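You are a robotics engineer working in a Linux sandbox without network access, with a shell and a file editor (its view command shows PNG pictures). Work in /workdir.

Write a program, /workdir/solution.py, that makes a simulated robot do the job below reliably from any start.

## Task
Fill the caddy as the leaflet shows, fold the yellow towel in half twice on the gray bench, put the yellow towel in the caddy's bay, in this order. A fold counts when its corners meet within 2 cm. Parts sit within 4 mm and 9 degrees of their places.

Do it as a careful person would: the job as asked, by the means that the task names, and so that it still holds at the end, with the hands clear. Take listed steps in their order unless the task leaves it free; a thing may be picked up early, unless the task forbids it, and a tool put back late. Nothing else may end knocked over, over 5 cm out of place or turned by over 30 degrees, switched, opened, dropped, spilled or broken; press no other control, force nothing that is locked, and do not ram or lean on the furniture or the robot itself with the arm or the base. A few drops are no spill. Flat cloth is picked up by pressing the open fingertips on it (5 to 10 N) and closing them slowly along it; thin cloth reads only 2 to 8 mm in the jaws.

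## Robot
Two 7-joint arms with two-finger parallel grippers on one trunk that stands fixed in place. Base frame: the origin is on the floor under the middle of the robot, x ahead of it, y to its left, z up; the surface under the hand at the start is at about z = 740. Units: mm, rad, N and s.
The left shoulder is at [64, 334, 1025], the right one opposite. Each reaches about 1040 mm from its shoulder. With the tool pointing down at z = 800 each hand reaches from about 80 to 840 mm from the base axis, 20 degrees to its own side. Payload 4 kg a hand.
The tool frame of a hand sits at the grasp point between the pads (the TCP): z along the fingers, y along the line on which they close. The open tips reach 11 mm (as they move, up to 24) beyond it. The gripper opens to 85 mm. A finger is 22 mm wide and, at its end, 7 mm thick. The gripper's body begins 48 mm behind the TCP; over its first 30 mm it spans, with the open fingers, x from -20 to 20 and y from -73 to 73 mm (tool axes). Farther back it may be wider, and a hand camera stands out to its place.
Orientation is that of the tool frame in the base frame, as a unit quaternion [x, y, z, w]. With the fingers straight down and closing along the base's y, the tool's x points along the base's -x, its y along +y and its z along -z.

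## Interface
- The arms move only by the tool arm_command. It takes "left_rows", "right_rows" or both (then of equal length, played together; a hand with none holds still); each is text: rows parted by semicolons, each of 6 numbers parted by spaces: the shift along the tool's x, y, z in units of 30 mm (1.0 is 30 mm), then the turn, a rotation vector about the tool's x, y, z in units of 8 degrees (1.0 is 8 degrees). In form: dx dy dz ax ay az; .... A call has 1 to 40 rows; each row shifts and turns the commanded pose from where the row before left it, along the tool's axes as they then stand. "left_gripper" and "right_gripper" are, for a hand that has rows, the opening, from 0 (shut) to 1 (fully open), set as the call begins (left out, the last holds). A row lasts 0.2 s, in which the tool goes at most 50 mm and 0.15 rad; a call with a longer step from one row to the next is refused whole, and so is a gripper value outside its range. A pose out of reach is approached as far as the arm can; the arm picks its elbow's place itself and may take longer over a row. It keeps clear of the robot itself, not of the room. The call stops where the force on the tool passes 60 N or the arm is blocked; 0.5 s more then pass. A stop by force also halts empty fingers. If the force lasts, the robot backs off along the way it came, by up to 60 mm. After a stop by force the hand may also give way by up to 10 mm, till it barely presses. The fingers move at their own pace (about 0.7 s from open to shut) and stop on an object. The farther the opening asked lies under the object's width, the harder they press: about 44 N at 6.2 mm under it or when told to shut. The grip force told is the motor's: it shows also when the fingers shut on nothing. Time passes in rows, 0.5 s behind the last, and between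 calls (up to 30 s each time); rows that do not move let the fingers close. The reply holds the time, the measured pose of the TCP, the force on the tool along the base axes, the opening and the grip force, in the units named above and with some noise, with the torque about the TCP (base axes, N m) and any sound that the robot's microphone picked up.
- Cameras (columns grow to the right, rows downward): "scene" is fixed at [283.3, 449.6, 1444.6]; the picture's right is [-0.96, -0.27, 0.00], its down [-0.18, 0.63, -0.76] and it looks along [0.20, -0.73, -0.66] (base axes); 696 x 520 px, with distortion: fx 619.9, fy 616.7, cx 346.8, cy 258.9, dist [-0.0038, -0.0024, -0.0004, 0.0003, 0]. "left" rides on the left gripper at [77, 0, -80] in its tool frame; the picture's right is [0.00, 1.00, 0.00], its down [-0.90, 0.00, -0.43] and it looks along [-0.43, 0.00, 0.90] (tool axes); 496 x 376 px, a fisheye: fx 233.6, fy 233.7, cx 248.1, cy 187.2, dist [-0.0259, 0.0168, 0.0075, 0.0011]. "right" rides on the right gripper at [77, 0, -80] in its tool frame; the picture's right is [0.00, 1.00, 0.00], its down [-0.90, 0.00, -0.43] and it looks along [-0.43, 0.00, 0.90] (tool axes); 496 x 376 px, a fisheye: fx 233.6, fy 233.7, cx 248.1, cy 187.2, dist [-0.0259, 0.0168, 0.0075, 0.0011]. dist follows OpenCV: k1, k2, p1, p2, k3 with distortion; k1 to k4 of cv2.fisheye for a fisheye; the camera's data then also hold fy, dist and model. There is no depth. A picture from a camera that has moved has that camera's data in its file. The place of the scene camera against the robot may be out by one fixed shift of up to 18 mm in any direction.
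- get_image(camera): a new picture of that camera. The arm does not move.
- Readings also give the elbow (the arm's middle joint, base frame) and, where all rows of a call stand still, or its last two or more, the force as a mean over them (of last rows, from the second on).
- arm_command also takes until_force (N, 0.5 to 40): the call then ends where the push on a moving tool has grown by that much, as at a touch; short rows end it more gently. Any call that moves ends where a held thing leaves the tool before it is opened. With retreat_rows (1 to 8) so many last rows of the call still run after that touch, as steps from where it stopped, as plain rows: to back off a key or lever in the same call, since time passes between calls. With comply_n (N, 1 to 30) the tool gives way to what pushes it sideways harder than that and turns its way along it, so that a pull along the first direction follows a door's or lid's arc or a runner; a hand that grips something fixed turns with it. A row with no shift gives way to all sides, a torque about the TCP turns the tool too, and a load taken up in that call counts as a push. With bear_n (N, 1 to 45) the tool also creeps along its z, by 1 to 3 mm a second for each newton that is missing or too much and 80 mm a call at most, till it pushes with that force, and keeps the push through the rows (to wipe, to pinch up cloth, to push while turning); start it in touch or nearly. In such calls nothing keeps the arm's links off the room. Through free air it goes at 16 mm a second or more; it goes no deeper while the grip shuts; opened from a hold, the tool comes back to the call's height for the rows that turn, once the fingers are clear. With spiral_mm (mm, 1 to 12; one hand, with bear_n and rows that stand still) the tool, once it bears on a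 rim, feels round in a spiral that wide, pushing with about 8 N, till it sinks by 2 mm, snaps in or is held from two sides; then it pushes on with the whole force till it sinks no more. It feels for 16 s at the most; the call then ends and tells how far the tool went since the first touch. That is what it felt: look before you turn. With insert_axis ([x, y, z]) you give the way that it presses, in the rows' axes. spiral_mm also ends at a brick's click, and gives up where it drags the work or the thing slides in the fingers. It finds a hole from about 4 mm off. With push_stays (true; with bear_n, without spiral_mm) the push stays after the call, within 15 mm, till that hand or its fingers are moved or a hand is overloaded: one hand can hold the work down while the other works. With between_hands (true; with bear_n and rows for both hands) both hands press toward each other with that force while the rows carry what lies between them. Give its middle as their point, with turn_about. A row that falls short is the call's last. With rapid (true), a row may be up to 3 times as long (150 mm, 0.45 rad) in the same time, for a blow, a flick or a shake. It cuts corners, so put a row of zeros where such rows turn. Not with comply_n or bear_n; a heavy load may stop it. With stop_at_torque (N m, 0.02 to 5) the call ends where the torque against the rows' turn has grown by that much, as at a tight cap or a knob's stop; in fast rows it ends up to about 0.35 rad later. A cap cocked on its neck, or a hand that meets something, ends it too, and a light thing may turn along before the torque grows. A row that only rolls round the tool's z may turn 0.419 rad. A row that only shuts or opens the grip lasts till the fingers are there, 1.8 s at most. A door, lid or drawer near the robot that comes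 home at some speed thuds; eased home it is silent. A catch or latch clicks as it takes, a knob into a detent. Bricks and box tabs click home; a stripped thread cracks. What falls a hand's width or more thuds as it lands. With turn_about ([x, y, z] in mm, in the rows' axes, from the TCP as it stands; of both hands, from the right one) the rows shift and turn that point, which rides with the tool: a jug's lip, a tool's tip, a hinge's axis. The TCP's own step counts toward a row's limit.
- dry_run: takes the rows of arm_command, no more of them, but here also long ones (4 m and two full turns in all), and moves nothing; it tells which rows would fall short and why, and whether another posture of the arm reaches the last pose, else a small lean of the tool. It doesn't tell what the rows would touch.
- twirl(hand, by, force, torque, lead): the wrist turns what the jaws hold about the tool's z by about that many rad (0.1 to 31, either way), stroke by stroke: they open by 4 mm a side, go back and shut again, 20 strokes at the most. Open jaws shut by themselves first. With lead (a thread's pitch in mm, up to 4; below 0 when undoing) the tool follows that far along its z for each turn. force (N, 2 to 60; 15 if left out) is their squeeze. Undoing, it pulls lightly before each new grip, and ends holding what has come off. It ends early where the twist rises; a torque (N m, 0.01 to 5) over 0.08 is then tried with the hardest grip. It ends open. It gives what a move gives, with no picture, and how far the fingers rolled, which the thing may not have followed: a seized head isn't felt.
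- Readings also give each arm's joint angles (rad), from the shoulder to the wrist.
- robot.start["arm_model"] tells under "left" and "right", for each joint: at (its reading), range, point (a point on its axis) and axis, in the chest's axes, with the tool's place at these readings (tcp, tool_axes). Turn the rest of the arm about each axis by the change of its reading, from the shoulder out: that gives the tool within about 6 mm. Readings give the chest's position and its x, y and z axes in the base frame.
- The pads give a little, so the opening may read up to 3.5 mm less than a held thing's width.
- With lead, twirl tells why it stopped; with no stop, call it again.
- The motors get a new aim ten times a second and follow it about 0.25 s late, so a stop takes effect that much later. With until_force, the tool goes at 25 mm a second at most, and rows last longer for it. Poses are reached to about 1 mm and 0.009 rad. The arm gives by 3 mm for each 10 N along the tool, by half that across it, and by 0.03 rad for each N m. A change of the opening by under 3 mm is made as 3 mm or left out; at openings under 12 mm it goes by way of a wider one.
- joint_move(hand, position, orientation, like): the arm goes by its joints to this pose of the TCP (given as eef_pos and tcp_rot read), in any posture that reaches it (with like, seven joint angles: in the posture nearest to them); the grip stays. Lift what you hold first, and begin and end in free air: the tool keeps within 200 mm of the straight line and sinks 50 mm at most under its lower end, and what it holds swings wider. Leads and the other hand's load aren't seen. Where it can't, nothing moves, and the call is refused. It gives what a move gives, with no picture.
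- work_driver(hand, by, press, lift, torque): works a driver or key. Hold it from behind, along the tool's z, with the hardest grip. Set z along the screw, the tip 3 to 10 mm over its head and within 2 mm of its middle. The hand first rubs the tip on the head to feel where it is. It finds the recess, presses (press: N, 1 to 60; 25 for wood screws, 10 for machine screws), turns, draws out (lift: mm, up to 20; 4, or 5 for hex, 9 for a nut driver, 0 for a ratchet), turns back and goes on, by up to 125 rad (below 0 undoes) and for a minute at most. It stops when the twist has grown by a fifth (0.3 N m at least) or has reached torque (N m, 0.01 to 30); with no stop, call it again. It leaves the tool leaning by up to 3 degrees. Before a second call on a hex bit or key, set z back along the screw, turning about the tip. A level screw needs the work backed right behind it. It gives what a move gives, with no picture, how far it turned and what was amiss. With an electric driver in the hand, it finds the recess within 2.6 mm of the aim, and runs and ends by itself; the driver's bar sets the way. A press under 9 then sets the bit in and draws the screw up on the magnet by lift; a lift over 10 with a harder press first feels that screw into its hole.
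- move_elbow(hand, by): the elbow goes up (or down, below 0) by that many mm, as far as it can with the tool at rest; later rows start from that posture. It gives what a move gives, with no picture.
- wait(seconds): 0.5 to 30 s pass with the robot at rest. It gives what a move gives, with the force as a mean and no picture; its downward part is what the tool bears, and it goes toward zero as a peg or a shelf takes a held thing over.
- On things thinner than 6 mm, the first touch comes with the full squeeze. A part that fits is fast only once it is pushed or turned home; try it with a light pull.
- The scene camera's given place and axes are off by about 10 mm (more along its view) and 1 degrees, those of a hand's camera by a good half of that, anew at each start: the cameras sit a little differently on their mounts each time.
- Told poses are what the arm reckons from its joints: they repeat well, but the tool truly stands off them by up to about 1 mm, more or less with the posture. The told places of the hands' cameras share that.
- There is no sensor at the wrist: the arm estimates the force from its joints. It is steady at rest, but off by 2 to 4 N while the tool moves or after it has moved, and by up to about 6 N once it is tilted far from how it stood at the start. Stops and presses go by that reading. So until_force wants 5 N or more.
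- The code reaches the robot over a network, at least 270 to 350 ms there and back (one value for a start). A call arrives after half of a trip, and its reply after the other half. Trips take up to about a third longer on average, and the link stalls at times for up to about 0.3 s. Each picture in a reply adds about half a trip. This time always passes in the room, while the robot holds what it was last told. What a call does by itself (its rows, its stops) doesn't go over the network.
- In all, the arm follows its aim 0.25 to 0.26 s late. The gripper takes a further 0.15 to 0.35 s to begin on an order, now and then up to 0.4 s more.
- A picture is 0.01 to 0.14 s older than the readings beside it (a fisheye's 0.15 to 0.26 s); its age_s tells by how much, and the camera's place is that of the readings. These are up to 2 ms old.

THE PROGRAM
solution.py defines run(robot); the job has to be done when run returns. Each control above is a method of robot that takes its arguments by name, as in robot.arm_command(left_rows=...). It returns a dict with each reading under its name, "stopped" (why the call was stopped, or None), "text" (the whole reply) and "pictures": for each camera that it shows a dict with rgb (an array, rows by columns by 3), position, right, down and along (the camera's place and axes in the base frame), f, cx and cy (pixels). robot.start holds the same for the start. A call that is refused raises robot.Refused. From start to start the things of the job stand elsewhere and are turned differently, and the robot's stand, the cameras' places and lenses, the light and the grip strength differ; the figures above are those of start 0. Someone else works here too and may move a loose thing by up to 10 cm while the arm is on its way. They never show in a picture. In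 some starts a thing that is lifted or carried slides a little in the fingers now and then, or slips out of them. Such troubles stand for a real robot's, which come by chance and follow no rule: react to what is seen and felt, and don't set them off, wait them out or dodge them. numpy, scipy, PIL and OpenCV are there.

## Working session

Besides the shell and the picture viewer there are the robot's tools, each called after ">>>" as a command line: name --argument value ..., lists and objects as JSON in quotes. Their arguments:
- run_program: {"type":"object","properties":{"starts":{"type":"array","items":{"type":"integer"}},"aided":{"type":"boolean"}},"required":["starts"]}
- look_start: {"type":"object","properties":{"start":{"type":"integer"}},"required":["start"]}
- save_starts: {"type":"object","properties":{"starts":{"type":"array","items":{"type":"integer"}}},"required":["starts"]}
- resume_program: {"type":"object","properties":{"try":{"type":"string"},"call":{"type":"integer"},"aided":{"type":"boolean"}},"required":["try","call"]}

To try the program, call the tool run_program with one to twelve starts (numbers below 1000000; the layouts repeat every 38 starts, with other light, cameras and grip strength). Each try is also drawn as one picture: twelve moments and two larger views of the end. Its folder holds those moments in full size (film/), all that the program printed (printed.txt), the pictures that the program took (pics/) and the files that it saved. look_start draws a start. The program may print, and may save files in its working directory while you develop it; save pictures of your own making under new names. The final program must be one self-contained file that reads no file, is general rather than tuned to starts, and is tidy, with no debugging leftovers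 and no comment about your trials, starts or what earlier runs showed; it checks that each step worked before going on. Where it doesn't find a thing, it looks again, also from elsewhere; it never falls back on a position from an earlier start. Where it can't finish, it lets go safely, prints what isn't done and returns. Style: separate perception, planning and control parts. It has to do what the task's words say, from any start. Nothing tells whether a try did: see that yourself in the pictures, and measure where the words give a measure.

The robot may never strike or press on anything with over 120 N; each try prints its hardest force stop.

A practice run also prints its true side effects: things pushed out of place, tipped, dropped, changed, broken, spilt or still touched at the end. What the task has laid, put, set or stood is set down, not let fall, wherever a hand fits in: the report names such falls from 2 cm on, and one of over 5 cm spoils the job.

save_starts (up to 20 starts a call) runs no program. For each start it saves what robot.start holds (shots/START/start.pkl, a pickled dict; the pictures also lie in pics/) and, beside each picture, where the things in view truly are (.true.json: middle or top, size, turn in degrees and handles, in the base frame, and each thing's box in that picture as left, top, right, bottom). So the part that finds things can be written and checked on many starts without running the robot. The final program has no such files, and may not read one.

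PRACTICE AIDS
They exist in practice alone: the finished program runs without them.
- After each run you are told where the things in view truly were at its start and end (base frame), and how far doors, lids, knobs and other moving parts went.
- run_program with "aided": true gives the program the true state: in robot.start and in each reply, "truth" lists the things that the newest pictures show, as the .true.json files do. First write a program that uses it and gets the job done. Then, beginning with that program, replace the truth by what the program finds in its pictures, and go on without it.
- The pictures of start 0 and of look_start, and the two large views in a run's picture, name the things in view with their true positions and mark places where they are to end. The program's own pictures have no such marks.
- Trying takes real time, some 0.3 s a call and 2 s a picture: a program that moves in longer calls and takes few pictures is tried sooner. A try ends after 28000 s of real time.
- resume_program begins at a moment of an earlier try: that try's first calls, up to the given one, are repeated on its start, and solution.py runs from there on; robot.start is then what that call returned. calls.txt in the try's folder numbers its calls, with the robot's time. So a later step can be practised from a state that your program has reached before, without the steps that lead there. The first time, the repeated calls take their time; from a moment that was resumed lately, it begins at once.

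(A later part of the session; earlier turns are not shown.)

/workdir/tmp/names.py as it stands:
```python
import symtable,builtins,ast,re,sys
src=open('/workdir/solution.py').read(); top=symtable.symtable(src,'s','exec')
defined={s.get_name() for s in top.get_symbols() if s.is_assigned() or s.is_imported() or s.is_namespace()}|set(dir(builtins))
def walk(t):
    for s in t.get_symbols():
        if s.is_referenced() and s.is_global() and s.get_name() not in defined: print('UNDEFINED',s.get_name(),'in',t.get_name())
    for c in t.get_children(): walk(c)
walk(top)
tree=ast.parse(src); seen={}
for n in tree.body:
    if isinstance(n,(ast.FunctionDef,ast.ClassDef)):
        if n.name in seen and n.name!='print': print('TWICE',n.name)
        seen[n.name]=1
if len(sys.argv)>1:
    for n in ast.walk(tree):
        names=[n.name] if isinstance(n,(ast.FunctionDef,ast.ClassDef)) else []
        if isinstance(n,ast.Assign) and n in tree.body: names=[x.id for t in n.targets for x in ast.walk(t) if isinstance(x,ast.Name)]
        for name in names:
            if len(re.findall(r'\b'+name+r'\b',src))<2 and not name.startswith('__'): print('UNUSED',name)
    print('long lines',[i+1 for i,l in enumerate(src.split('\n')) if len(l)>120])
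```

```bash
cd /workdir; ls; wc -l src/*; cat build.sh; cat src/46_fold.py
```

```text
__pycache__
build.sh
camlib.py
dev.py
exp
kin.py
lg.sh
lib0.py
lib1.py
montage.py
pics
runs
sheet.py
shots
solution.py
src
start0
tab.py
tmp
top.py
vw.py
    11 src/00_head.py
   106 src/10_geom.py
   142 src/15_models.py
   179 src/20_view.py
   235 src/22_furniture.py
   293 src/24_parts.py
   188 src/26_scene.py
   138 src/28_towel.py
   106 src/30_kin.py
    98 src/32_room.py
   182 src/34_grips.py
   164 src/36_cloth.py
   155 src/40_arm.py
   112 src/42_survey.py
   163 src/44_pack.py
   277 src/46_fold.py
    38 src/90_dev.py
  2587 total
#!/bin/bash
# build.sh [experiment...]: concatenate the sources into solution.py
cd /workdir
if [ -n "$1" ]; then cat $(ls src/[0-8]*.py) src/90_dev.py $(for e in "$@"; do echo exp/$e.py; done) > solution.py; else cat $(ls src/[0-8]*.py) > solution.py; fi
python3 -m py_compile solution.py && wc -l solution.py
python3 tmp/names.py
# ============================================================================
# Control: folding the towel and stowing it
# ============================================================================

class Folder:
    """Opens the towel out, folds it and lays it in the bay; each step is chosen from a new look at it."""

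    def __init__(self, rig, scene):
        self.rig, self.scene = rig, scene
        self.arms = self.left, self.right = rig.left, rig.right
        self.place = scene.caddy.apply(vec(40, 230, 0))  # where the towel is expected
        self.folds = 0
        self.restarts = 0

    @property
    def site(self):
        return Site(self.scene)

    def fold_and_stow(self):
        troubles = 0
        for _ in range(40):
            try:
                if troubles > 1:
                    troubles = 0
                    self.fetch()
                elif self.advance():
                    return
                troubles = 0
            except Trouble as trouble:
                print(f"towel: {trouble}")
                troubles += 1
                self.let_go()
        raise Trouble("the towel could not be folded and laid in the bay")

    def advance(self):
        """Look at the towel and take the step that it calls for; True once it lies folded in the bay."""
        self.rest(self.left)
        outline = self.look(self.place, (400, 330, 270)[self.folds], (3, 5, 8)[self.folds])
        panel = outline.panel(10)
        if self.folds == 2 and self.lies_in_bay(outline):
            return True
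        while self.folds and not self.is_neat(panel, self.folds):
            self.folds -= 1
        if self.folds == 2:
            self.stow(panel)
        elif self.folds == 1:
            self.fold_strip(panel)
        elif self.is_neat(panel, 0):
            self.fold_sheet(panel)
        elif outline.area > 0.75 * np.prod(TOWEL):
            self.lay_anew(outline, panel)
        else:
            self.open_out(outline)
        return False

    def is_neat(self, panel, folds):
        return misfit(panel, folds) < 14 and panel.stray < 12 and panel.blunt < 16

    def lies_in_bay(self, outline):
        return (np.abs(self.scene.caddy.local(outline.middle) - BAY_MIDDLE) < 50).all()

    # ---- the steps

    def fetch(self):
        """Take the towel from wherever it lies and draw it out on the site."""
        arm, site = self.right, self.site
        self.rest(self.left)
        self.folds = 0
        outline = self.look(self.place, 380, 15)
        self.lift_heap(arm, outline, heap_tip(outline, self.scene))
        self.lay({arm: Hold(facing=70)}, trailing(site.at(75, 220), site.at(330, 60)), 40)
        self.place = site.at(200, 140)

    def open_out(self, outline):
        """Get two opposite corners in hand, then two neighbouring ones, and lay the towel flat by these."""
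        site = self.site
        self.place = site.at(200, 170)
        self.take_opposite_corners(outline)
        self.spread(Station(site.at(100, 170, 310)), np.hypot(*TOWEL), site.at(290, 200), 200, -90)
        self.release([self.right], 40)
        triangle = self.look(site.at(130, 200), 270, 3, whole=False)
        edge, half = pair_pinch(self.fingertips(self.left), triangle.farthest_along(165))
        self.pinch({self.right: Hold(14 - half, 90)}, edge.moved(10), 28)
        length = TOWEL[int(2 * half + 20 > np.mean(TOWEL))]
        raised = Station(site.at(100, 150, 350))
        self.convey(self.pair(half - 12), turning(edge.moved(10), raised, 300))
        self.spread(raised, 2 * half + 15, site.at(30 + length, 170), length - 20)
        self.release(self.arms, 40)
        self.place = site.at(30 + length / 2, 170)

    def take_opposite_corners(self, outline):
        """Hang the towel from one hand and catch its lowest corner with the other, by turns."""
        tip, top = heap_tip(outline, self.scene), self.site.overhead
        holder = self.left if tip[1] > self.site.at(0, 170)[1] else self.right
        self.rest(self.rig.other(holder))
        self.lift_heap(holder, outline, tip)
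        self.convey({holder: level_hold(holder.side)}, [Station(top)], 40)
        length = self.catch_lowest(self.rig.other(holder))
        for _ in range(2):
            holder = self.hand_over(holder, length)
            length = self.catch_lowest(self.rig.other(holder))
            if length > 0.63 * np.hypot(*TOWEL):
                middle = top - length / 2 * UP
                return self.convey({arm: level_hold(arm.side, length / 2 - 10) for arm in self.arms},
                                   wheeling(middle, at_height(middle, 1120), (90 * SIDES[holder.side], 0)), 40)
        raise Trouble("no two opposite corners were found")

    def lift_heap(self, arm, outline, tip):
        station, hold = tip_pinch(outline, tip, 22, 20)
        self.pinch({arm: hold}, station, 32)
        self.convey({arm: hold}, [station.moved(up=380)], 40)

    def catch_lowest(self, arm):
        """Grip the lowest tip of the towel that hangs from the other hand; tells how far below that hand it was."""
        hold, top = level_hold(arm.side), self.rig.other(arm).pose.apply(FINGERTIPS)
        ahead, aside = heading(hold.facing + 180), heading(hold.facing + 90)
        for _ in range(2):
            views = []
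            for offset in (85, -85, 0):
                station = Station(top - 170 * ahead + offset * aside - 255 * UP)
                arm.go(hold.pose(arm.reach, station), Relief(self.scene), FULL_OPENING)
                views.append(arm.look())
            tip = hanging_tip(views, top, 19)
            if tip is None or tip[2] > top[2] - 200:
                break
            before, there = (hold.pose(arm.reach, Station(tip + depth * ahead)) for depth in (-65, 18))
            arm.move(before, there, step=30)
            arm.set_opening(0)
            if self.has_cloth(arm):
                return distance(top, arm.pose.apply(FINGERTIPS))
            arm.move(before, opening=FULL_OPENING)
        raise Trouble("its lowest corner could not be caught")

    def hand_over(self, holder, length):
        """Bring the lower hand to the top, and let the towel hang from it alone; tells that hand."""
        sign, top, half = SIDES[holder.side], self.site.overhead, min(length / 2 - 10, 150)
        self.convey({arm: level_hold(arm.side, half) for arm in self.arms},
                    wheeling(top - length / 2 * UP, top + rot_x(-58 * sign) @ vec(0, sign * half, 0),
                             (90 * sign, -58 * sign)), 40)
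        holder.set_opening(FULL_OPENING)
        holder.move(holder.aim.backed(55), settle=0)
        return self.rig.other(holder)

    def pair(self, half, right_facing=90):
        return {self.left: Hold(half, 90), self.right: Hold(-half, right_facing)}

    def spread(self, raised, widest, end, length, right_facing=90):
        """Pull the towel taut between the hands at a station, and lay it down up to a point."""
        self.convey(self.pair(self.gap / 2 + 4, right_facing), [raised], 40)
        self.rig.move({arm: [hold.pose(arm.reach, raised)] for arm, hold in self.pair(widest / 2, right_facing).items()},
                      until_force=6)
        self.convey(self.pair(self.gap / 2 - 5, right_facing), laying(end, 0, length, 0))

    @property
    def gap(self):
        return distance(self.fingertips(self.left), self.fingertips(self.right))

    def lay_anew(self, outline, panel):
        """Take a spread towel by its near corners, hang it and lay it flat."""
        corners = [outline.farthest_along(panel.direction + turn) for turn in (135, -135)]
        edge, half = pair_pinch(*corners)
        length = TOWEL[int(2 * half > np.mean(TOWEL))]
        start, holds = edge.moved(10), {self.left: Hold(half - 12, 90), self.right: Hold(12 - half, 90)}
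        self.pinch(holds, start, 28)
        stations = laying(self.site.at(30 + length, 10 + half), 0, length - 12, 0)
        self.lay(holds, turning(start.moved(30), stations[0], length) + stations, 28)
        self.place = self.site.at(30 + length / 2, 10 + half)

    def fold_sheet(self, panel):
        """Lift the towel by the middles of two sides, so that it hangs double, and lay it along the site."""
        start, half = pair_pinch(*panel.flanks)
        holds = {self.left: Hold(half - 13, 90), self.right: Hold(13 - half, 90)}
        self.pinch(holds, start, 50)
        site, length = self.site, panel.lengths.mean() / 2
        end = site.at(F1[0], F1[1])
        stations = laying(end, F1[2], length)
        self.folds, self.place = 1, end - length / 2 * heading(F1[2])
        self.lay(holds, turning(start, stations[0], length + 25) + stations, 16)

    def fold_strip(self, panel):
        """Do the same with the halved towel, whose crease lies on the right."""
        start, half = pair_pinch(*panel.flanks)
        holds = {self.left: Hold(half - 16, 90), self.right: Hold(9 - half, -90, -8)}
        self.pinch(holds, start, 70, 10)
        end, length = self.site.at(205, 115), panel.lengths.mean() / 2
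        stations = laying(end, 0, length)
        self.folds, self.place = 2, end - length / 2 * heading(0)
        self.lay(holds, turning(start, stations[0], length + 25) + stations, 16)

    def stow(self, panel):
        """Pinch all layers at the last crease and draw the towel into the bay."""
        holds, half = {self.right: Hold(0, 90)}, panel.lengths.mean() / 2
        start = Station(panel.middle, panel.direction).moved(half + 4 - FULL_OPENING / 2)
        self.pinch(holds, start, FULL_OPENING, 10, -40)
        self.place = self.scene.caddy.apply(BAY_MIDDLE)
        self.convey(holds, stowing(start.moved(-40), self.scene.caddy, half - 62), 13)
        self.release([self.right], FULL_OPENING)

    # ---- looking and handling

    def look(self, point, height, thickness, whole=True):
        """The towel's outline, seen from over a point and, if need be, from elsewhere too."""
        arm, views = self.right, []
        elsewhere = [self.site.at(200, 200), self.scene.caddy.p, self.site.at(100, 0), self.site.at(300, 100)]
        for _ in range(6):
            arm.go(overlook(arm.reach, at_height(point, BENCH_Z + height)), Relief(self.scene), FULL_OPENING)
            views.append(arm.look())
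            outline = find_towel(views, self.scene, thickness)
            if outline is None and elsewhere:
                point, height = elsewhere.pop(0), 400
            elif outline is not None and whole and len(outline.cut) and len(views) < 4:
                point = (outline.cut.mean(axis=0) + outline.middle) / 2
            elif outline is not None:
                return outline
        raise Trouble("the towel was not found")

    def rest(self, arm):
        pose = rest_pose(arm.reach, self.site, arm.side)
        if not arm.is_at(pose):
            arm.go(pose, Relief(self.scene))

    @staticmethod
    def fingertips(arm):
        return at_height(arm.pose.apply(FINGERTIPS), BENCH_Z)

    @staticmethod
    def has_cloth(arm):
        return 0.3 < arm.width < 16

    def pinch(self, holds, station, opening, force=7, sweep=0.0):
        """Press the open fingertips on the cloth and close them along it, moving ahead by `sweep` meanwhile."""
        poses = {arm: hold.pose(arm.reach, station.moved(up=8), opening, 0.05) for arm, hold in holds.items()}
        for arm in sorted(holds, key=lambda arm: arm is self.left):
            arm.go(holds[arm].pose(arm.reach, station.moved(up=100), opening), Relief(self.scene), opening)
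        self.rig.move({arm: [pose.shifted(45 * UP)] for arm, pose in poses.items()}, 30, settle=0)
        self.rig.move({arm: [pose] for arm, pose in poses.items()}, until_force=force + 3)
        self.rig.play({arm: [arm.aim] * 6 for arm in holds}, settle=0, bear_n=force)
        rows = round(opening / 4.4) if sweep else 1
        self.rig.play({arm: between(arm.aim, arm.aim.shifted(sweep * heading(station.direction)), rows)
                       for arm in holds}, 0, bear_n=force)
        if not all(self.has_cloth(arm) for arm in holds):
            raise Trouble("the fingers did not catch it")

    def convey(self, holds, stations, step=28.0):
        """Take held cloth through stations."""
        paths = {arm: [hold.pose(arm.reach, station) for station in stations] for arm, hold in holds.items()}
        stopped = self.rig.move(paths, step)
        if stopped or not all(arm.is_at(path[-1]) for arm, path in paths.items()):
            raise Trouble(f"the hands did not get it to its place: {stopped or 'out of reach'}")
        if not all(self.has_cloth(arm) for arm in holds):
            raise Trouble("it slipped from the fingers")

    def lay(self, holds, stations, opening):
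        self.convey(holds, stations)
        self.release(list(holds), opening)

    def release(self, arms, opening):
        """Open the fingers, draw them out of the cloth and rise."""
        self.rig.play({arm: [arm.aim] for arm in arms}, opening, 0)
        paths = {}
        for arm in arms:
            clear = arm.pose.backed(35).apply(FINGERTIPS)
            paths[arm] = [leaned(arm.reach, point, arm.pose.R, FINGERTIPS) for point in (clear, clear + 60 * UP)]
        self.rig.move(paths, 15, settle=0)

    def let_go(self):
        """Open the fingers and withdraw, after laying on the site whatever hangs from them."""
        holder = next(filter(self.has_cloth, self.arms), None)
        for arm in self.arms:
            if arm is not holder:
                self.release([arm], 60)
                self.rest(arm)
        if holder:
            self.place = self.site.at(170, 150)
            height = np.clip(holder.pose.p[2] - BENCH_Z, 150, 330)
            self.lay({holder: Hold(facing=45)}, [Station(self.site.at(110, 170, height)),
                                                 Station(self.site.at(260, 130, 25))], 60)
```

```bash
cd /workdir; cat src/36_cloth.py; cat src/15_models.py
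```

```text
# ============================================================================
# Planning: handling the towel
# ============================================================================

FINGERTIPS = vec(0, 0, fingertip_reach(0))
F1 = [228, 68, -62]
RUN_UP = 95.0  # hanging cloth first grazes the bench this far, so that its hem trails and does not tuck under


class Site:
    """The free part of the bench left of the caddy; places on it count from its near right corner."""

    def __init__(self, scene):
        front, _, _, left = scene.bench
        x, y = CADDY_HALF
        caddy = scene.caddy.apply(box_corners(-x, x, -y, y, 0, 0))[:, 1].max()
        self.corner = vec(max(front, 280), max(caddy + 45, min(-60, left - 490)), BENCH_Z)

    def at(self, ahead, aside, height=0.0):
        return self.corner + (ahead, aside, height)

    @property
    def overhead(self):
        """Where a hand holds the towel up so that it hangs clear of everything."""
        return vec(520, self.corner[1] + 120, 1395)


@dataclass(frozen=True)
class Station:
    """A point on the way of held cloth, and the way it faces there."""
    point: np.ndarray
    direction: float = 0.0
    lean: float = 0.0  # how far the fingers lean that way
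    bank: float = 0.0  # how steeply the line from the right hand to the left one rises

    def moved(self, ahead=0.0, up=0.0, lean=None):
        point = self.point + ahead * heading(self.direction) + up * UP
        return Station(point, self.direction, self.lean if lean is None else lean)


@dataclass(frozen=True)
class Hold:
    """How a hand stands to a station: how far to its left, with its camera on which side, and leaning toward that."""
    aside: float = 0.0
    facing: float = 0.0
    splay: float = 0.0

    def pose(self, reach, station, opening=0.0, slack=0.14):
        R = rot_z(station.direction) @ rot_y(-station.lean) @ hand_down(self.facing, self.splay)
        point = station.point + rot_z(station.direction) @ rot_x(station.bank) @ vec(0, self.aside, 0)
        return leaned(reach, point, R, fingertip_reach(opening) * UP, slack)


def leaned(reach, point, R, offset, slack=0.14):
    """A tool pose that has its point `offset` at a point, with axes R or tilted as little as the arm needs."""
    angles = np.radians(np.arange(-60, 61, 3))
    tilts = np.array(list(itertools.product(angles, angles)))
    closing = unit(at_height(R[:, 1], 0))
    axes = Rotation.from_rotvec(tilts @ [np.cross(closing, UP), closing]).as_matrix() @ R
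    places = point - axes @ offset
    lack = np.maximum(slack - reach.slack(*reach.joints(places, axes)), 0)
    best = (np.hypot(tilts[:, 0], 1.4 * tilts[:, 1]) + 20 * lack).argmin()
    return Pose(places[best], axes[best])


def overlook(reach, camera):
    """A pose of the right hand from which its camera looks down from a place."""
    return leaned(reach, camera, hand_down(80, 10), CAMERA_AT, 0.2)


def rest_pose(reach, site, side):
    """Where a hand waits while the other works on the site."""
    station = Station(site.at(120, 500, 250), 60) if side == "left" else Station(site.at(100, -230, 300), -20)
    return Hold().pose(reach, station)


def level_hold(side, half=0.0):
    """The hold of a hand that reaches in from its own side with level fingers, its camera underneath."""
    return Hold(SIDES[side] * half, 105 * SIDES[side], -85)


def tip_pinch(outline, tip, inset, facing):
    """The station and hold that pinch a tip of the cloth, with the camera about on the side `facing`."""
    inward = outline.inward(tip)
    return Station(tip + inset * heading(inward), inward), Hold(facing=90 if wrap(facing - inward) > 0 else -90)


def pair_pinch(left, right):
    """The station between two points, facing across the line through them, and half their distance."""
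    return Station((left + right) / 2, wrap(bearing(left - right) - 90)), distance(left, right) / 2


def hem_pinches(panel):
    """For each side of a spread towel: its flaw, the station and holds for its ends, and the towel's length from it."""
    for a, b in ((0, 1), (1, 2), (2, 3), (3, 0)):
        inward = -1 if b == 0 else 1
        edge, half = pair_pinch(*panel.tips[[a, b][::inward]])
        misses = np.abs(np.subtract(TOWEL, 2 * half + 3))
        flaw = misses.min() + panel.strays[a] + panel.blunts[[a, b]].sum() / 2 + abs(edge.direction) / 30
        facing = -90 if edge.direction > 30 else 90
        holds = {side: Hold(sign * (half - 12), facing) for side, sign in SIDES.items()}
        yield flaw, edge.moved(9 * inward, lean=2 * inward), holds, TOWEL[misses.argmax()]


def heap_tip(outline, scene):
    """A point that sticks out of a heap, away from the caddy's walls, and best toward the right arm."""
    local = np.abs(scene.caddy.local(outline.border)[:, :2]) - CADDY_HALF
    from_walls = np.where(local.max(axis=1) > 0, np.linalg.norm(np.maximum(local, 0), axis=1), -local.max(axis=1))
    out = outline.border - outline.middle
    score = np.linalg.norm(out, axis=1) + 0.3 * out @ heading(200) + 4 * np.minimum(from_walls, 50)
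    return outline.border[score.argmax()]


def trailing(start, end):
    """Stations that hang cloth from one hand over a point, then draw it out along the bench toward another."""
    direction = bearing(end - start)
    last = Station(end, direction).moved(up=15)
    return [Station(start, direction).moved(up=450), last.moved(-25, 10), last]


def wheeling(start, end, banks):
    """Stations that wheel two hands round each other, while their middle goes from one point to another."""
    count = int(abs(banks[1] - banks[0]) / 20) + 2
    return [Station(point, bank=bank) for point, bank in zip(np.linspace(start, end, count), np.linspace(*banks, count))][1:]


def laying(end, direction, length, lean=-30):
    """Stations that lay hanging cloth of a length flat on the bench, drawing it up to a point."""
    last = Station(end, direction, lean).moved(up=12)
    return [last.moved(-length - RUN_UP, length + 4, lean / 3), last.moved(-length, length - 30, lean / 3),
            last.moved(-length / 2, length / 2 - 22, 2 * lean / 3), last.moved(-25, 3), last]


def turning(start, end, height):
    """Stations that lift cloth at one station and turn it on its way to another."""
    turn = wrap(end.direction - start.direction)
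    shares = np.linspace(0, 1, int(abs(turn) / 30) + 2)[:-1]
    return [start.moved(up=40, lean=0)] + [
        Station(at_height(start.point + (end.point - start.point) * s, BENCH_Z + height), start.direction + turn * s)
        for s in shares]


def stowing(start, caddy, lead):
    """Stations that turn the folded towel on the bench and draw it over the caddy's left wall into the bay.

    The fingers hold it `lead` ahead of its middle.
    """
    def in_caddy(x, y, z, direction):
        return Station(caddy.apply(vec(x, y, z)), caddy.yaw + direction)

    entry = in_caddy(25, 225, 12, -72)
    turn = wrap(entry.direction - start.direction)
    first, last = (station.moved(-lead - 30).point for station in (start, entry))
    swing = [Station(at_height(first + (last - first) * s, entry.point[2]), start.direction + turn * s ** 1.5)
             .moved(lead + 30) for s in np.linspace(0, 1, 6)]
    x = BAY_MIDDLE[0]
    return swing + [in_caddy(x - 20, 195, 50, -76), in_caddy(x, 125, 55, -86), in_caddy(x, 60, 50, -90),
                    in_caddy(x, 30, 35, -90), in_caddy(x, -lead, 16, -90)]


def misfit(panel, folds):
    """By how much a panel differs at most from the towel folded so many times, either way round."""
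    sizes = [np.divide(sides, FOLDED[folds]) + CREASE[folds] for sides in (TOWEL, TOWEL[::-1])]
    return min(np.abs(np.r_[panel.lengths - length, panel.widths - width]).max() for length, width in sizes)
# ============================================================================
# Models: the shapes of the things and of the hand
# ============================================================================

BENCH_Z = 740.0
BENCH_SIZE = (780.0, 1380.0)
WALL_TOP = 1500.0
SAFE_Z = 1040.0                # at this height a hand may swing freely
HANDY_PLACE = vec(520, -500)   # where the right hand works most freely

# The caddy's frame stands on the bench in its middle; x points from the insert to the bay.
CADDY_HALF = (156.0, 106.0)
WALL = 6.0
RIM_Z, INSERT_Z, FLOOR_Z = BENCH_Z + 30, BENCH_Z + 20.5, BENCH_Z + 6
INSERT_END = -40.0
BAY_MIDDLE = vec(55, 0, 0)

# The drying board's frame stands on the bench in its middle; x points to the rack of ribs.
BOARD_HALF = (165.0, 80.0)
BOARD_Z, RACK_Z = BENCH_Z + 9, BENCH_Z + 29
RACK = (38.0, 158.0, -50.0, 50.0)
BRUSH_BLOCK = (-150.0, -120.0, 25.0, 55.0)

# The leaflet's frame stands on the bench under its middle; x points away from the reader.
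LEAFLET_HALF = (97.0, 210.0)
LEAFLET_HEIGHT = 265.0

# The towel's sides; by what they are divided after no, one and two folds; and what the creases add to that.
TOWEL = (317.0, 285.0)
FOLDED = ((1, 1), (1, 2), (2, 2))
CREASE = ((0, 0), (0, 0), (0, 0))

SIDES = {"left": 1, "right": -1}
BLADE_LENGTH = 80.0
FULL_OPENING = 85.0
CAMERA_AT = vec(77, 0, -80)
CAMERA_AIM = unit(vec(-0.3, 0, 0.95))  # a line of sight well clear of the fingers


def turned(*profile):
    """Vertices of a round convex piece from (radius, height) pairs."""
    angles = np.linspace(0, 2 * np.pi, 24, endpoint=False)
    return np.vstack([np.c_[r * np.cos(angles), r * np.sin(angles), np.full(24, z)] for r, z in profile])


def box_corners(x0, x1, y0, y1, z0, z1):
    return np.array(list(itertools.product((x0, x1), (y0, y1), (z0, z1))), float)


def rib_blade():
    outline = ((-40, 0), (-40, 21), (-28, 39), (-19, 48.5), (-11, 50.5), (28, 54.5), (34, 53.7),
               (38, 51), (40, 46), (40, 21), (40, 0))
    return np.array([(x, y, z) for y, z in outline for x in (-3, 3)], float)


@dataclass(frozen=True, eq=False)
class Part:
    """A part of the kit. Its frame stands in the middle of its foot, turned like the caddy's."""
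    name: str
    pieces: tuple      # convex pieces as (vertices, colour)
    hole: tuple        # x, y and the half sizes of its hole in the caddy's frame
    turns: int         # how many ways round it fits its hole; 0 if it is round
    holds: tuple       # heights at which the pads may hold it, and its width there; the best first
    lying: float       # tilt of its axis when it lies on its side
    stand: tuple = ()  # x, y of its stand on the drying board

    @property
    def vertices(self):
        return np.vstack([vertices for vertices, _ in self.pieces])

    @property
    def height(self):
        return float(self.vertices[:, 2].max())

    @property
    def middle(self):
        return vec(0, 0, self.height / 2)

    @property
    def mark(self):
        """The colour by which it is best found."""
        return next(colour for _, colour in self.pieces if colour != "white")

    @property
    def is_blade(self):
        return self.turns == 1

    @property
    def is_reversible(self):
        return len(self.pieces) == 1 and not self.turns

    def has_flats(self, height):
        return self.turns == 4 and height < self.pieces[0][0][:, 2].max()

    def shapes(self, pose):
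        return [pose.apply(vertices) for vertices, _ in self.pieces]


def rib(colour, slot, stand):
    return Part(f"{colour} rib", ((rib_blade(), colour),), (slot, 50.2, 4, 41), 1, ((37, 6),), 90, (stand, 0))


def knob(colour):
    return (turned((7.5, 20), (7, 33)), colour), (turned((7, 33), (9.6, 41), (9.6, 48), (8, 52)), colour)


# The leaflet's steps, in its order.
KIT = (
    rib("red", -54.5, 55), rib("blue", -94.3, 141), rib("bamboo", -134.2, 98),
    Part("slip jar", ((turned((18, 0), (18, 40)), "white"), (turned((18.5, 40), (18.5, 50)), "blue")),
         (-64.6, -20.8, 19, 19), 0, ((34, 37), (41, 37), (15, 36)), 89.3),
    Part("texture roller", ((turned((9.8, 0), (9.8, 66)), "orange"),),
         (-59.7, -82.6, 11, 11), 0, ((44, 20), (54, 20), (33, 20)), 90),
    Part("round stamp", ((turned((13, 0), (13, 20)), "brown"), *knob("brown")),
         (-128.5, -16.7, 14, 14), 0, ((39, 20), (44, 20), (10, 26)), 96.9),
    Part("square stamp", ((box_corners(-11, 11, -11, 11, 0, 20), "black"), *knob("black")),
         (-128.4, -79.6, 12, 12), 4, ((39, 20), (44, 20), (10, 22)), 92.9),
    Part("slip brush", ((turned((5, 0), (5, 103)), "bamboo"), (turned((5.4, 103), (5.4, 112)), "black"),
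                        (turned((5, 112), (6, 120), (4, 131), (0.5, 140)), "white")),
         (-95.6, -52.7, 6, 6), 0, ((88, 11), (96, 11), (60, 11), (25, 11)), 89.5, (-135, 40)),
)


def fingertip_reach(opening):
    """How far the fingertips stand beyond the TCP."""
    return float(np.sqrt(57.15 ** 2 - (opening / 2 - 5.5) ** 2) - 32.8)


def hand_boxes(opening):
    """The hand as boxes (x0, x1, y0, y1, z0, z1) in the tool frame; the two pads come first."""
    gap, tip = opening / 2, fingertip_reach(opening)
    finger = [(-11, 11, gap, gap + 7, tip - 38, tip),
              (-7.5, 7.5, gap + 7, gap + 13.5, tip - 38, tip - 6),
              (-19, 19, gap, gap + 34, tip - 54, tip - 38),
              (-19, 19, min(gap, 22), min(gap + 54, 73), -100, tip - 54)]
    boxes = [box for x0, x1, y0, y1, z0, z1 in finger
             for box in ((x0, x1, y0, y1, z0, z1), (x0, x1, -y1, -y0, z0, z1))]
    return np.array(boxes + [(-19, 19, -45, 45, -100, -48), (-58, -30, -19, 19, -120, -80),
                             (35, 98, -17, 17, -125, -84), (30, 80, -48, 48, -175, -136),
                             (-36, 36, -38, 38, -260, -98), (-48, 48, -48, 48, -360, -260)], float)
```

```bash
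cd /workdir; cat src/00_head.py src/10_geom.py src/28_towel.py src/40_arm.py
```

```text
"""Fill the caddy, fold the yellow towel twice on the bench and lay it in the caddy's bay."""
import itertools
from dataclasses import dataclass, replace
from functools import lru_cache, partial

import cv2
import numpy as np
from scipy import ndimage
from scipy.optimize import least_squares, minimize
from scipy.spatial.transform import Rotation

# ============================================================================
# Geometry helpers (mm; angles in degrees unless they are joint angles)
# ============================================================================

UP = np.array([0.0, 0.0, 1.0])


def vec(*values):
    return np.array(values, float)


def unit(v):
    v = np.asarray(v, float)
    return v / (np.linalg.norm(v, axis=-1, keepdims=True) + 1e-12)


def distance(a, b):
    return float(np.linalg.norm(np.subtract(a, b)))


def wrap(angle, period=360.0):
    return (angle + period / 2) % period - period / 2


def bearing(v):
    return float(np.degrees(np.arctan2(v[1], v[0])))


def heading(angle):
    return vec(np.cos(np.radians(angle)), np.sin(np.radians(angle)), 0.0)


def at_height(point, z):
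    return vec(point[0], point[1], z)


def rot_z(angle):
    c, s = np.cos(np.radians(angle)), np.sin(np.radians(angle))
    return np.array([[c, -s, 0], [s, c, 0], [0, 0, 1]])


def rot_y(angle):
    c, s = np.cos(np.radians(angle)), np.sin(np.radians(angle))
    return np.array([[c, 0, s], [0, 1, 0], [-s, 0, c]])


def rot_x(angle):
    c, s = np.cos(np.radians(angle)), np.sin(np.radians(angle))
    return np.array([[1, 0, 0], [0, c, -s], [0, s, c]])


def rot_vector(v):
    """Rotation matrix of a rotation vector in rad."""
    return cv2.Rodrigues(np.asarray(v, float))[0]


def swing_between(a, b):
    """The shortest rotation vector that turns one unit vector into another."""
    axis = np.cross(a, b)
    return unit(axis) * np.arctan2(np.linalg.norm(axis), a @ b)


def hand_down(facing, lean=0.0):
    """Tool axes with the fingers down and the camera on the side `facing`.

    A positive lean swings the fingers toward that side and the camera up.
    """
    return rot_z(facing) @ rot_y(-lean) @ np.diag([1.0, -1.0, -1.0])


class Pose:
    """A rigid frame: origin p, and axes in the columns of R."""

    def __init__(self, p, R=None):
        self.p = np.array(p, float)
        self.R = np.eye(3) if R is None else np.array(R, float)

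    def __matmul__(self, other):
        return Pose(self.p + self.R @ other.p, self.R @ other.R)

    def inverse(self):
        return Pose(-self.R.T @ self.p, self.R.T)

    def apply(self, points):
        return np.asarray(points, float) @ self.R.T + self.p

    def local(self, points):
        return (np.asarray(points, float) - self.p) @ self.R

    def shifted(self, shift):
        return Pose(self.p + shift, self.R)

    def turned(self, R, about):
        return Pose(about + R @ (self.p - about), R @ self.R)

    def at_height(self, z):
        return Pose(at_height(self.p, z), self.R)

    def backed(self, length):
        return Pose(self.p - length * self.R[:, 2], self.R)

    @property
    def yaw(self):
        return bearing(self.R[:, 0])


# ============================================================================
# Perception: the towel
# ============================================================================

class Outline:
    """The towel's border as seen from above, as points round it."""

    def __init__(self, border, cut):
        self.border = border
        self.cut = cut  # the points at which it runs out of sight
        moments = cv2.moments(np.float32(border[:, :2]))
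        self.area = moments["m00"]
        self.middle = vec(moments["m10"] / self.area, moments["m01"] / self.area, BENCH_Z)

    def farthest_from(self, point):
        return self.border[np.linalg.norm(self.border - point, axis=1).argmax()]

    def farthest_along(self, direction):
        return self.border[(self.border @ heading(direction)).argmax()]

    def inward(self, point):
        """The direction into the cloth from a point on the border."""
        index = np.linalg.norm(self.border - point, axis=1).argmin()
        around = np.roll(self.border, 25 - index, axis=0)[:51]
        chord = around[-12:].mean(axis=0) - around[:12].mean(axis=0)
        return bearing(chord) + 90

    def side(self, frame, half):
        """The straight line, as a point and its outward normal, along the side at x = half[0] of a frame."""
        x, y, _ = frame.local(self.border).T
        on_side = (x > 0) & (np.abs(y) < half[1] - 16)
        slope, offset = least_squares(lambda line: np.polyval(line, y[on_side]) - x[on_side], [0, half[0]],
                                      loss="soft_l1").x
        return frame.apply(vec(offset, 0, 0)), frame.R @ unit(vec(1, -slope, 0))

    def panel(self, direction):
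        """The four-sided figure that fits the border, facing about in a direction."""
        centre, size, turn = cv2.minAreaRect(np.float32(self.border[:, :2]))
        first = round(wrap(direction - turn) / 90)
        sides = [self.side(Pose([*centre, BENCH_Z], rot_z(turn + 90 * k)), np.roll(size, k) / 2)
                 for k in range(first, first + 4)]
        corners = [np.linalg.solve([n, m, UP], [n @ p, m @ q, BENCH_Z])
                   for (p, n), (q, m) in zip(sides, sides[1:] + sides[:1])]
        beyond = np.array([(self.border - p) @ n for p, n in sides[1:] + sides[:1]])
        strays = np.where(beyond == beyond.max(axis=0), np.abs(beyond), 0).max(axis=1)
        tips = self.border[np.linalg.norm(self.border - np.array(corners)[:, None], axis=2).argmin(axis=1)]
        return Panel(np.array(corners), tips, strays)


@dataclass
class Panel:
    """Cloth that lies as a rectangle, more or less."""
    corners: np.ndarray  # far left, near left, near right, far right
    tips: np.ndarray     # the points of the border that are nearest to them
    strays: np.ndarray   # how far the border leaves the side that follows each corner

    @property
    def blunts(self):
        """How far the cloth falls short of each corner."""
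        return np.linalg.norm(self.tips - self.corners, axis=1)

    @property
    def middle(self):
        return self.corners.mean(axis=0)

    @property
    def flanks(self):
        """The middles of its left and right sides."""
        return self.corners[:2].mean(axis=0), self.corners[2:].mean(axis=0)

    @property
    def direction(self):
        return bearing(self.corners[0] - self.corners[1] + self.corners[3] - self.corners[2])

    @property
    def lengths(self):
        """The lengths of its left and right sides."""
        return vec(distance(*self.corners[:2]), distance(*self.corners[2:]))

    @property
    def widths(self):
        """The lengths of its far and near sides."""
        return vec(distance(*self.corners[::3]), distance(*self.corners[1:3]))


def is_towel(view, scene):
    """1 on the pixels that show the towel, -1 on the others."""
    red, blue, _ = cv2.split(view.tone)
    others = scene.lookalikes(view, "bamboo") | view.cover(scene.part_shapes(), 3)
    return np.where((blue < -0.22) & (red > -0.08) & (red < 0.42) & ~others, 1.0, -1.0)


def snapped(contour, yellowness):
    """The cells (column, row) of a contour, each moved across it to where the yellow begins."""
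    along = unit(np.roll(contour, -4, axis=0) - np.roll(contour, 4, axis=0))
    inward, offsets = along[:, ::-1] * (1, -1), np.arange(-3, 3.1, 0.5)
    profiles = sample(yellowness, contour[:, None] + inward[:, None] * offsets[:, None])
    slope = np.gradient(cv2.GaussianBlur(profiles, (5, 5), 1.2), axis=1)
    return contour + inward * peak_offsets(slope, offsets, slope.argmax(axis=1))[0][:, None]


def find_towel(views, scene, height):
    """The outline of the towel, taken to lie this high over the bench, or None."""
    x0, _, y0, y1 = scene.bench
    grid, level = Grid(x0 - 5, x0 + 620, y0 + 350, y1 + 5, 1.5), BENCH_Z + height
    cloth = np.uint8(grid.blend(views, [is_towel(view, scene) for view in views], level) > 0)
    cloth = cv2.morphologyEx(cv2.morphologyEx(cloth, cv2.MORPH_OPEN, disc(1)), cv2.MORPH_CLOSE, disc(3))
    contours = cv2.findContours(cloth, cv2.RETR_EXTERNAL, cv2.CHAIN_APPROX_NONE)[0]
    contour = max(contours, key=cv2.contourArea, default=None)
    if contour is None or cv2.contourArea(contour) * grid.step ** 2 < 4000:
        return None
    contour = contour[:, 0]
    cells = snapped(contour, grid.blend(views, [view.rgb @ vec(0.5, 0.5, -1.1) for view in views], level))
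    border = np.c_[grid.origin + grid.step * cells[:, ::-1], np.full(len(cells), BENCH_Z)]
    unseen = np.uint8(grid.blend(views, [1.0] * len(views), level) < 0.5)
    return Outline(border, border[cv2.dilate(unseen, disc(3))[contour[:, 1], contour[:, 0]] > 0])
def hanging_tip(views, top, bite):
    """The point `bite` over the lowest tip of the towel that hangs from a point, or None.

    The towel is what is left of the space there after each view has carved away what it shows empty.
    """
    points = top + np.moveaxis(np.mgrid[-128:129:4, -128:129:4, -440:-130:3], 0, -1)
    votes = 0
    for view in views:
        red, blue, _ = cv2.split(view.tone)
        cloth = cv2.dilate(np.uint8((blue < -0.27) & (red > -0.1) & (red < 0.45)), disc(1))
        votes = votes + view.sample(np.float32(np.where(cloth, 1, -3) * view.clear), points.reshape(len(points), -1, 3))
    labels, count = ndimage.label(votes.reshape(points.shape[:3]) > 1.5, np.ones((3, 3, 3)))
    if count == 0:
        return None
    towel = points[labels == 1 + np.bincount(labels.flat)[1:].argmax()]
    tip = towel[towel[:, 2].argmin()]
    for rise in np.linspace(0, bite, 4)[1:]:
        around = towel[(np.abs(towel[:, 2] - towel[:, 2].min() - rise) < 3) & (np.linalg.norm(towel - tip, axis=1) < 30)]
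        tip = around.mean(axis=0) if len(around) else tip
    return tip if len(towel) > 500 else None


# ============================================================================
# Control: the arms
# ============================================================================

class Trouble(Exception):
    """A step did not work out; the text says which and how."""


class Arm:
    """One arm, its gripper and its camera."""

    def __init__(self, rig, side):
        self.rig, self.side = rig, side
        start = rig.robot.start
        self.reach = Reach(start["arm_model"][side], np.array(start["chest position"], float))
        self.mount = np.zeros(6)
        self.aim = self.pose  # the pose that the motors were last sent to

    def _read(self, name):
        return self.rig.reading[f"{self.side}_{name}"]

    @property
    def pose(self):
        return Pose(self._read("eef_pos"), Rotation.from_quat(self._read("tcp_rot")).as_matrix())

    @property
    def joints(self):
        return np.array(self._read("joint angles"), float)

    @property
    def force(self):
        return np.array(self._read("wrist_force"), float)

    @property
    def width(self):
        return float(self._read("width"))

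    def holds(self, thickness=1.0):
        return self.width > thickness and self._read("finger_force") > 5

    def look(self):
        picture = self.rig.robot.get_image(camera=self.side)["pictures"][self.side]
        return View(picture, self.mount, self.pose, self.width)

    def move(self, *goals, **options):
        """Go through the poses in straight lines; tells why the motion stopped, or None."""
        return self.rig.move({self: goals}, **options)

    def shift(self, shift, **options):
        return self.move(self.aim.shifted(shift), **options)

    def hold_still(self, rows=1, opening=None, **options):
        return self.rig.play({self: [self.aim] * rows}, opening, 0, **options)

    def set_opening(self, opening):
        self.hold_still(1, opening)

    def go(self, goal, relief, opening=None, load=None):
        """Go to a pose over everything in the relief, with the points of a load in the tool frame."""
        self.raise_elbow()
        for by_joints in (False, True):
            if by_joints:
                self.move(next(overhead_poses(self.reach, self.pose), self.pose), opening=opening)
                self.regroup(next(overhead_poses(self.reach, goal), goal), goal)
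            path = route(self.reach, relief, self.aim, goal, self.joints, max(self.width, opening or 0), load,
                         -1.0 if by_joints else -0.03)
            if path:
                self.run(path, opening)
            if self.is_at(goal):
                return
        raise Trouble(f"the {self.side} arm cannot get to a pose")

    def raise_elbow(self):
        shoulder_angle = self.reach.posture([self.pose])[0][0, 1]
        sag = self.reach.shoulder[2] + self.reach.upper * np.cos(shoulder_angle) - self._read("elbow")[2]
        if sag > 30:
            self.rig.note(self.rig.robot.move_elbow(hand=self.side, by=float(sag)))

    def run(self, path, opening=None):
        stopped = self.rig.play({self: path}, opening)
        if stopped:
            raise Trouble(f"the {self.side} arm was stopped on its way: {stopped}")

    def look_at(self, point, camera, relief, facing=None):
        """A view of a point from about a place, or None if the arm can't get one."""
        pose = vantage(self.reach, relief, point, camera, self.joints, facing)
        if pose is None:
            return None
        self.go(pose, relief)
        return self.look()

    def is_at(self, goal, slack=9.0):
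        turn = Rotation.from_matrix(self.pose.R.T @ goal.R).magnitude()
        return distance(self.pose.p, goal.p) < slack and turn < 0.06

    def regroup(self, goal, onward=None):
        """Go to a pose by the joints, ending in a posture that is untwisted there or at an onward pose."""
        onward = onward or goal
        like = self.reach.follow(between(onward, goal, 12), self.reach.posture([onward])[0][0])[1]
        try:
            self.rig.note(self.rig.robot.joint_move(
                hand=self.side, position=goal.p.tolist(), like=like.tolist(),
                orientation=Rotation.from_matrix(goal.R).as_quat().tolist()))
        except self.rig.robot.Refused as refusal:
            raise Trouble(f"the {self.side} arm cannot reach a pose: {refusal}")


def row_text(start, end):
    step = start.inverse() @ end
    return " ".join(f"{x:.5f}" for x in (*step.p / 30, *Rotation.from_matrix(step.R).as_rotvec(degrees=True) / 8))


class Rig:
    """The link to the robot: turns paths into rows and keeps the newest reading."""

    def __init__(self, robot):
        self.robot, self.reading = robot, robot.start
        self.left, self.right = Arm(self, "left"), Arm(self, "right")

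    def other(self, arm):
        return self.left if arm is self.right else self.right

    def note(self, reading):
        """Take in a reading. An aim that its arm has not reached is given up; a near one is nudged toward it."""
        self.reading = reading
        for arm in (self.left, self.right):
            near = arm.is_at(arm.aim, 3.0)
            arm.aim = between(arm.aim, arm.pose, 4)[0] if near else arm.pose

    def play(self, paths, opening=None, settle=1, **options):
        """Run dense paths of equal length, one pose a row; tells why the motion stopped, or None."""
        paths = {arm: path + path[-1:] * settle for arm, path in paths.items()}
        for first in range(0, len(next(iter(paths.values()))), 40):
            for arm, path in paths.items():
                poses = [path[first - 1] if first else arm.aim] + path[first:first + 40]
                options[f"{arm.side}_rows"] = ";".join(row_text(a, b) for a, b in zip(poses, poses[1:]))
                arm.aim = poses[-1]
                if opening is not None:
                    options[f"{arm.side}_gripper"] = float(np.clip(opening / FULL_OPENING, 0, 1))
            self.note(self.robot.arm_command(**options))
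            if self.reading["stopped"]:
                return self.reading["stopped"]
        return None

    def move(self, goals, step=45.0, opening=None, settle=1, **options):
        """Take one or both hands through their poses, in step with each other."""
        paths, poses = {arm: [] for arm in goals}, {arm: arm.aim for arm in goals}
        for stage in zip(*goals.values()):
            count = max(rows_needed(poses[arm], goal, step) for arm, goal in zip(goals, stage))
            for arm, goal in zip(goals, stage):
                paths[arm] += between(poses[arm], goal, count)
                poses[arm] = goal
        return self.play(paths, opening, settle, **options)
```

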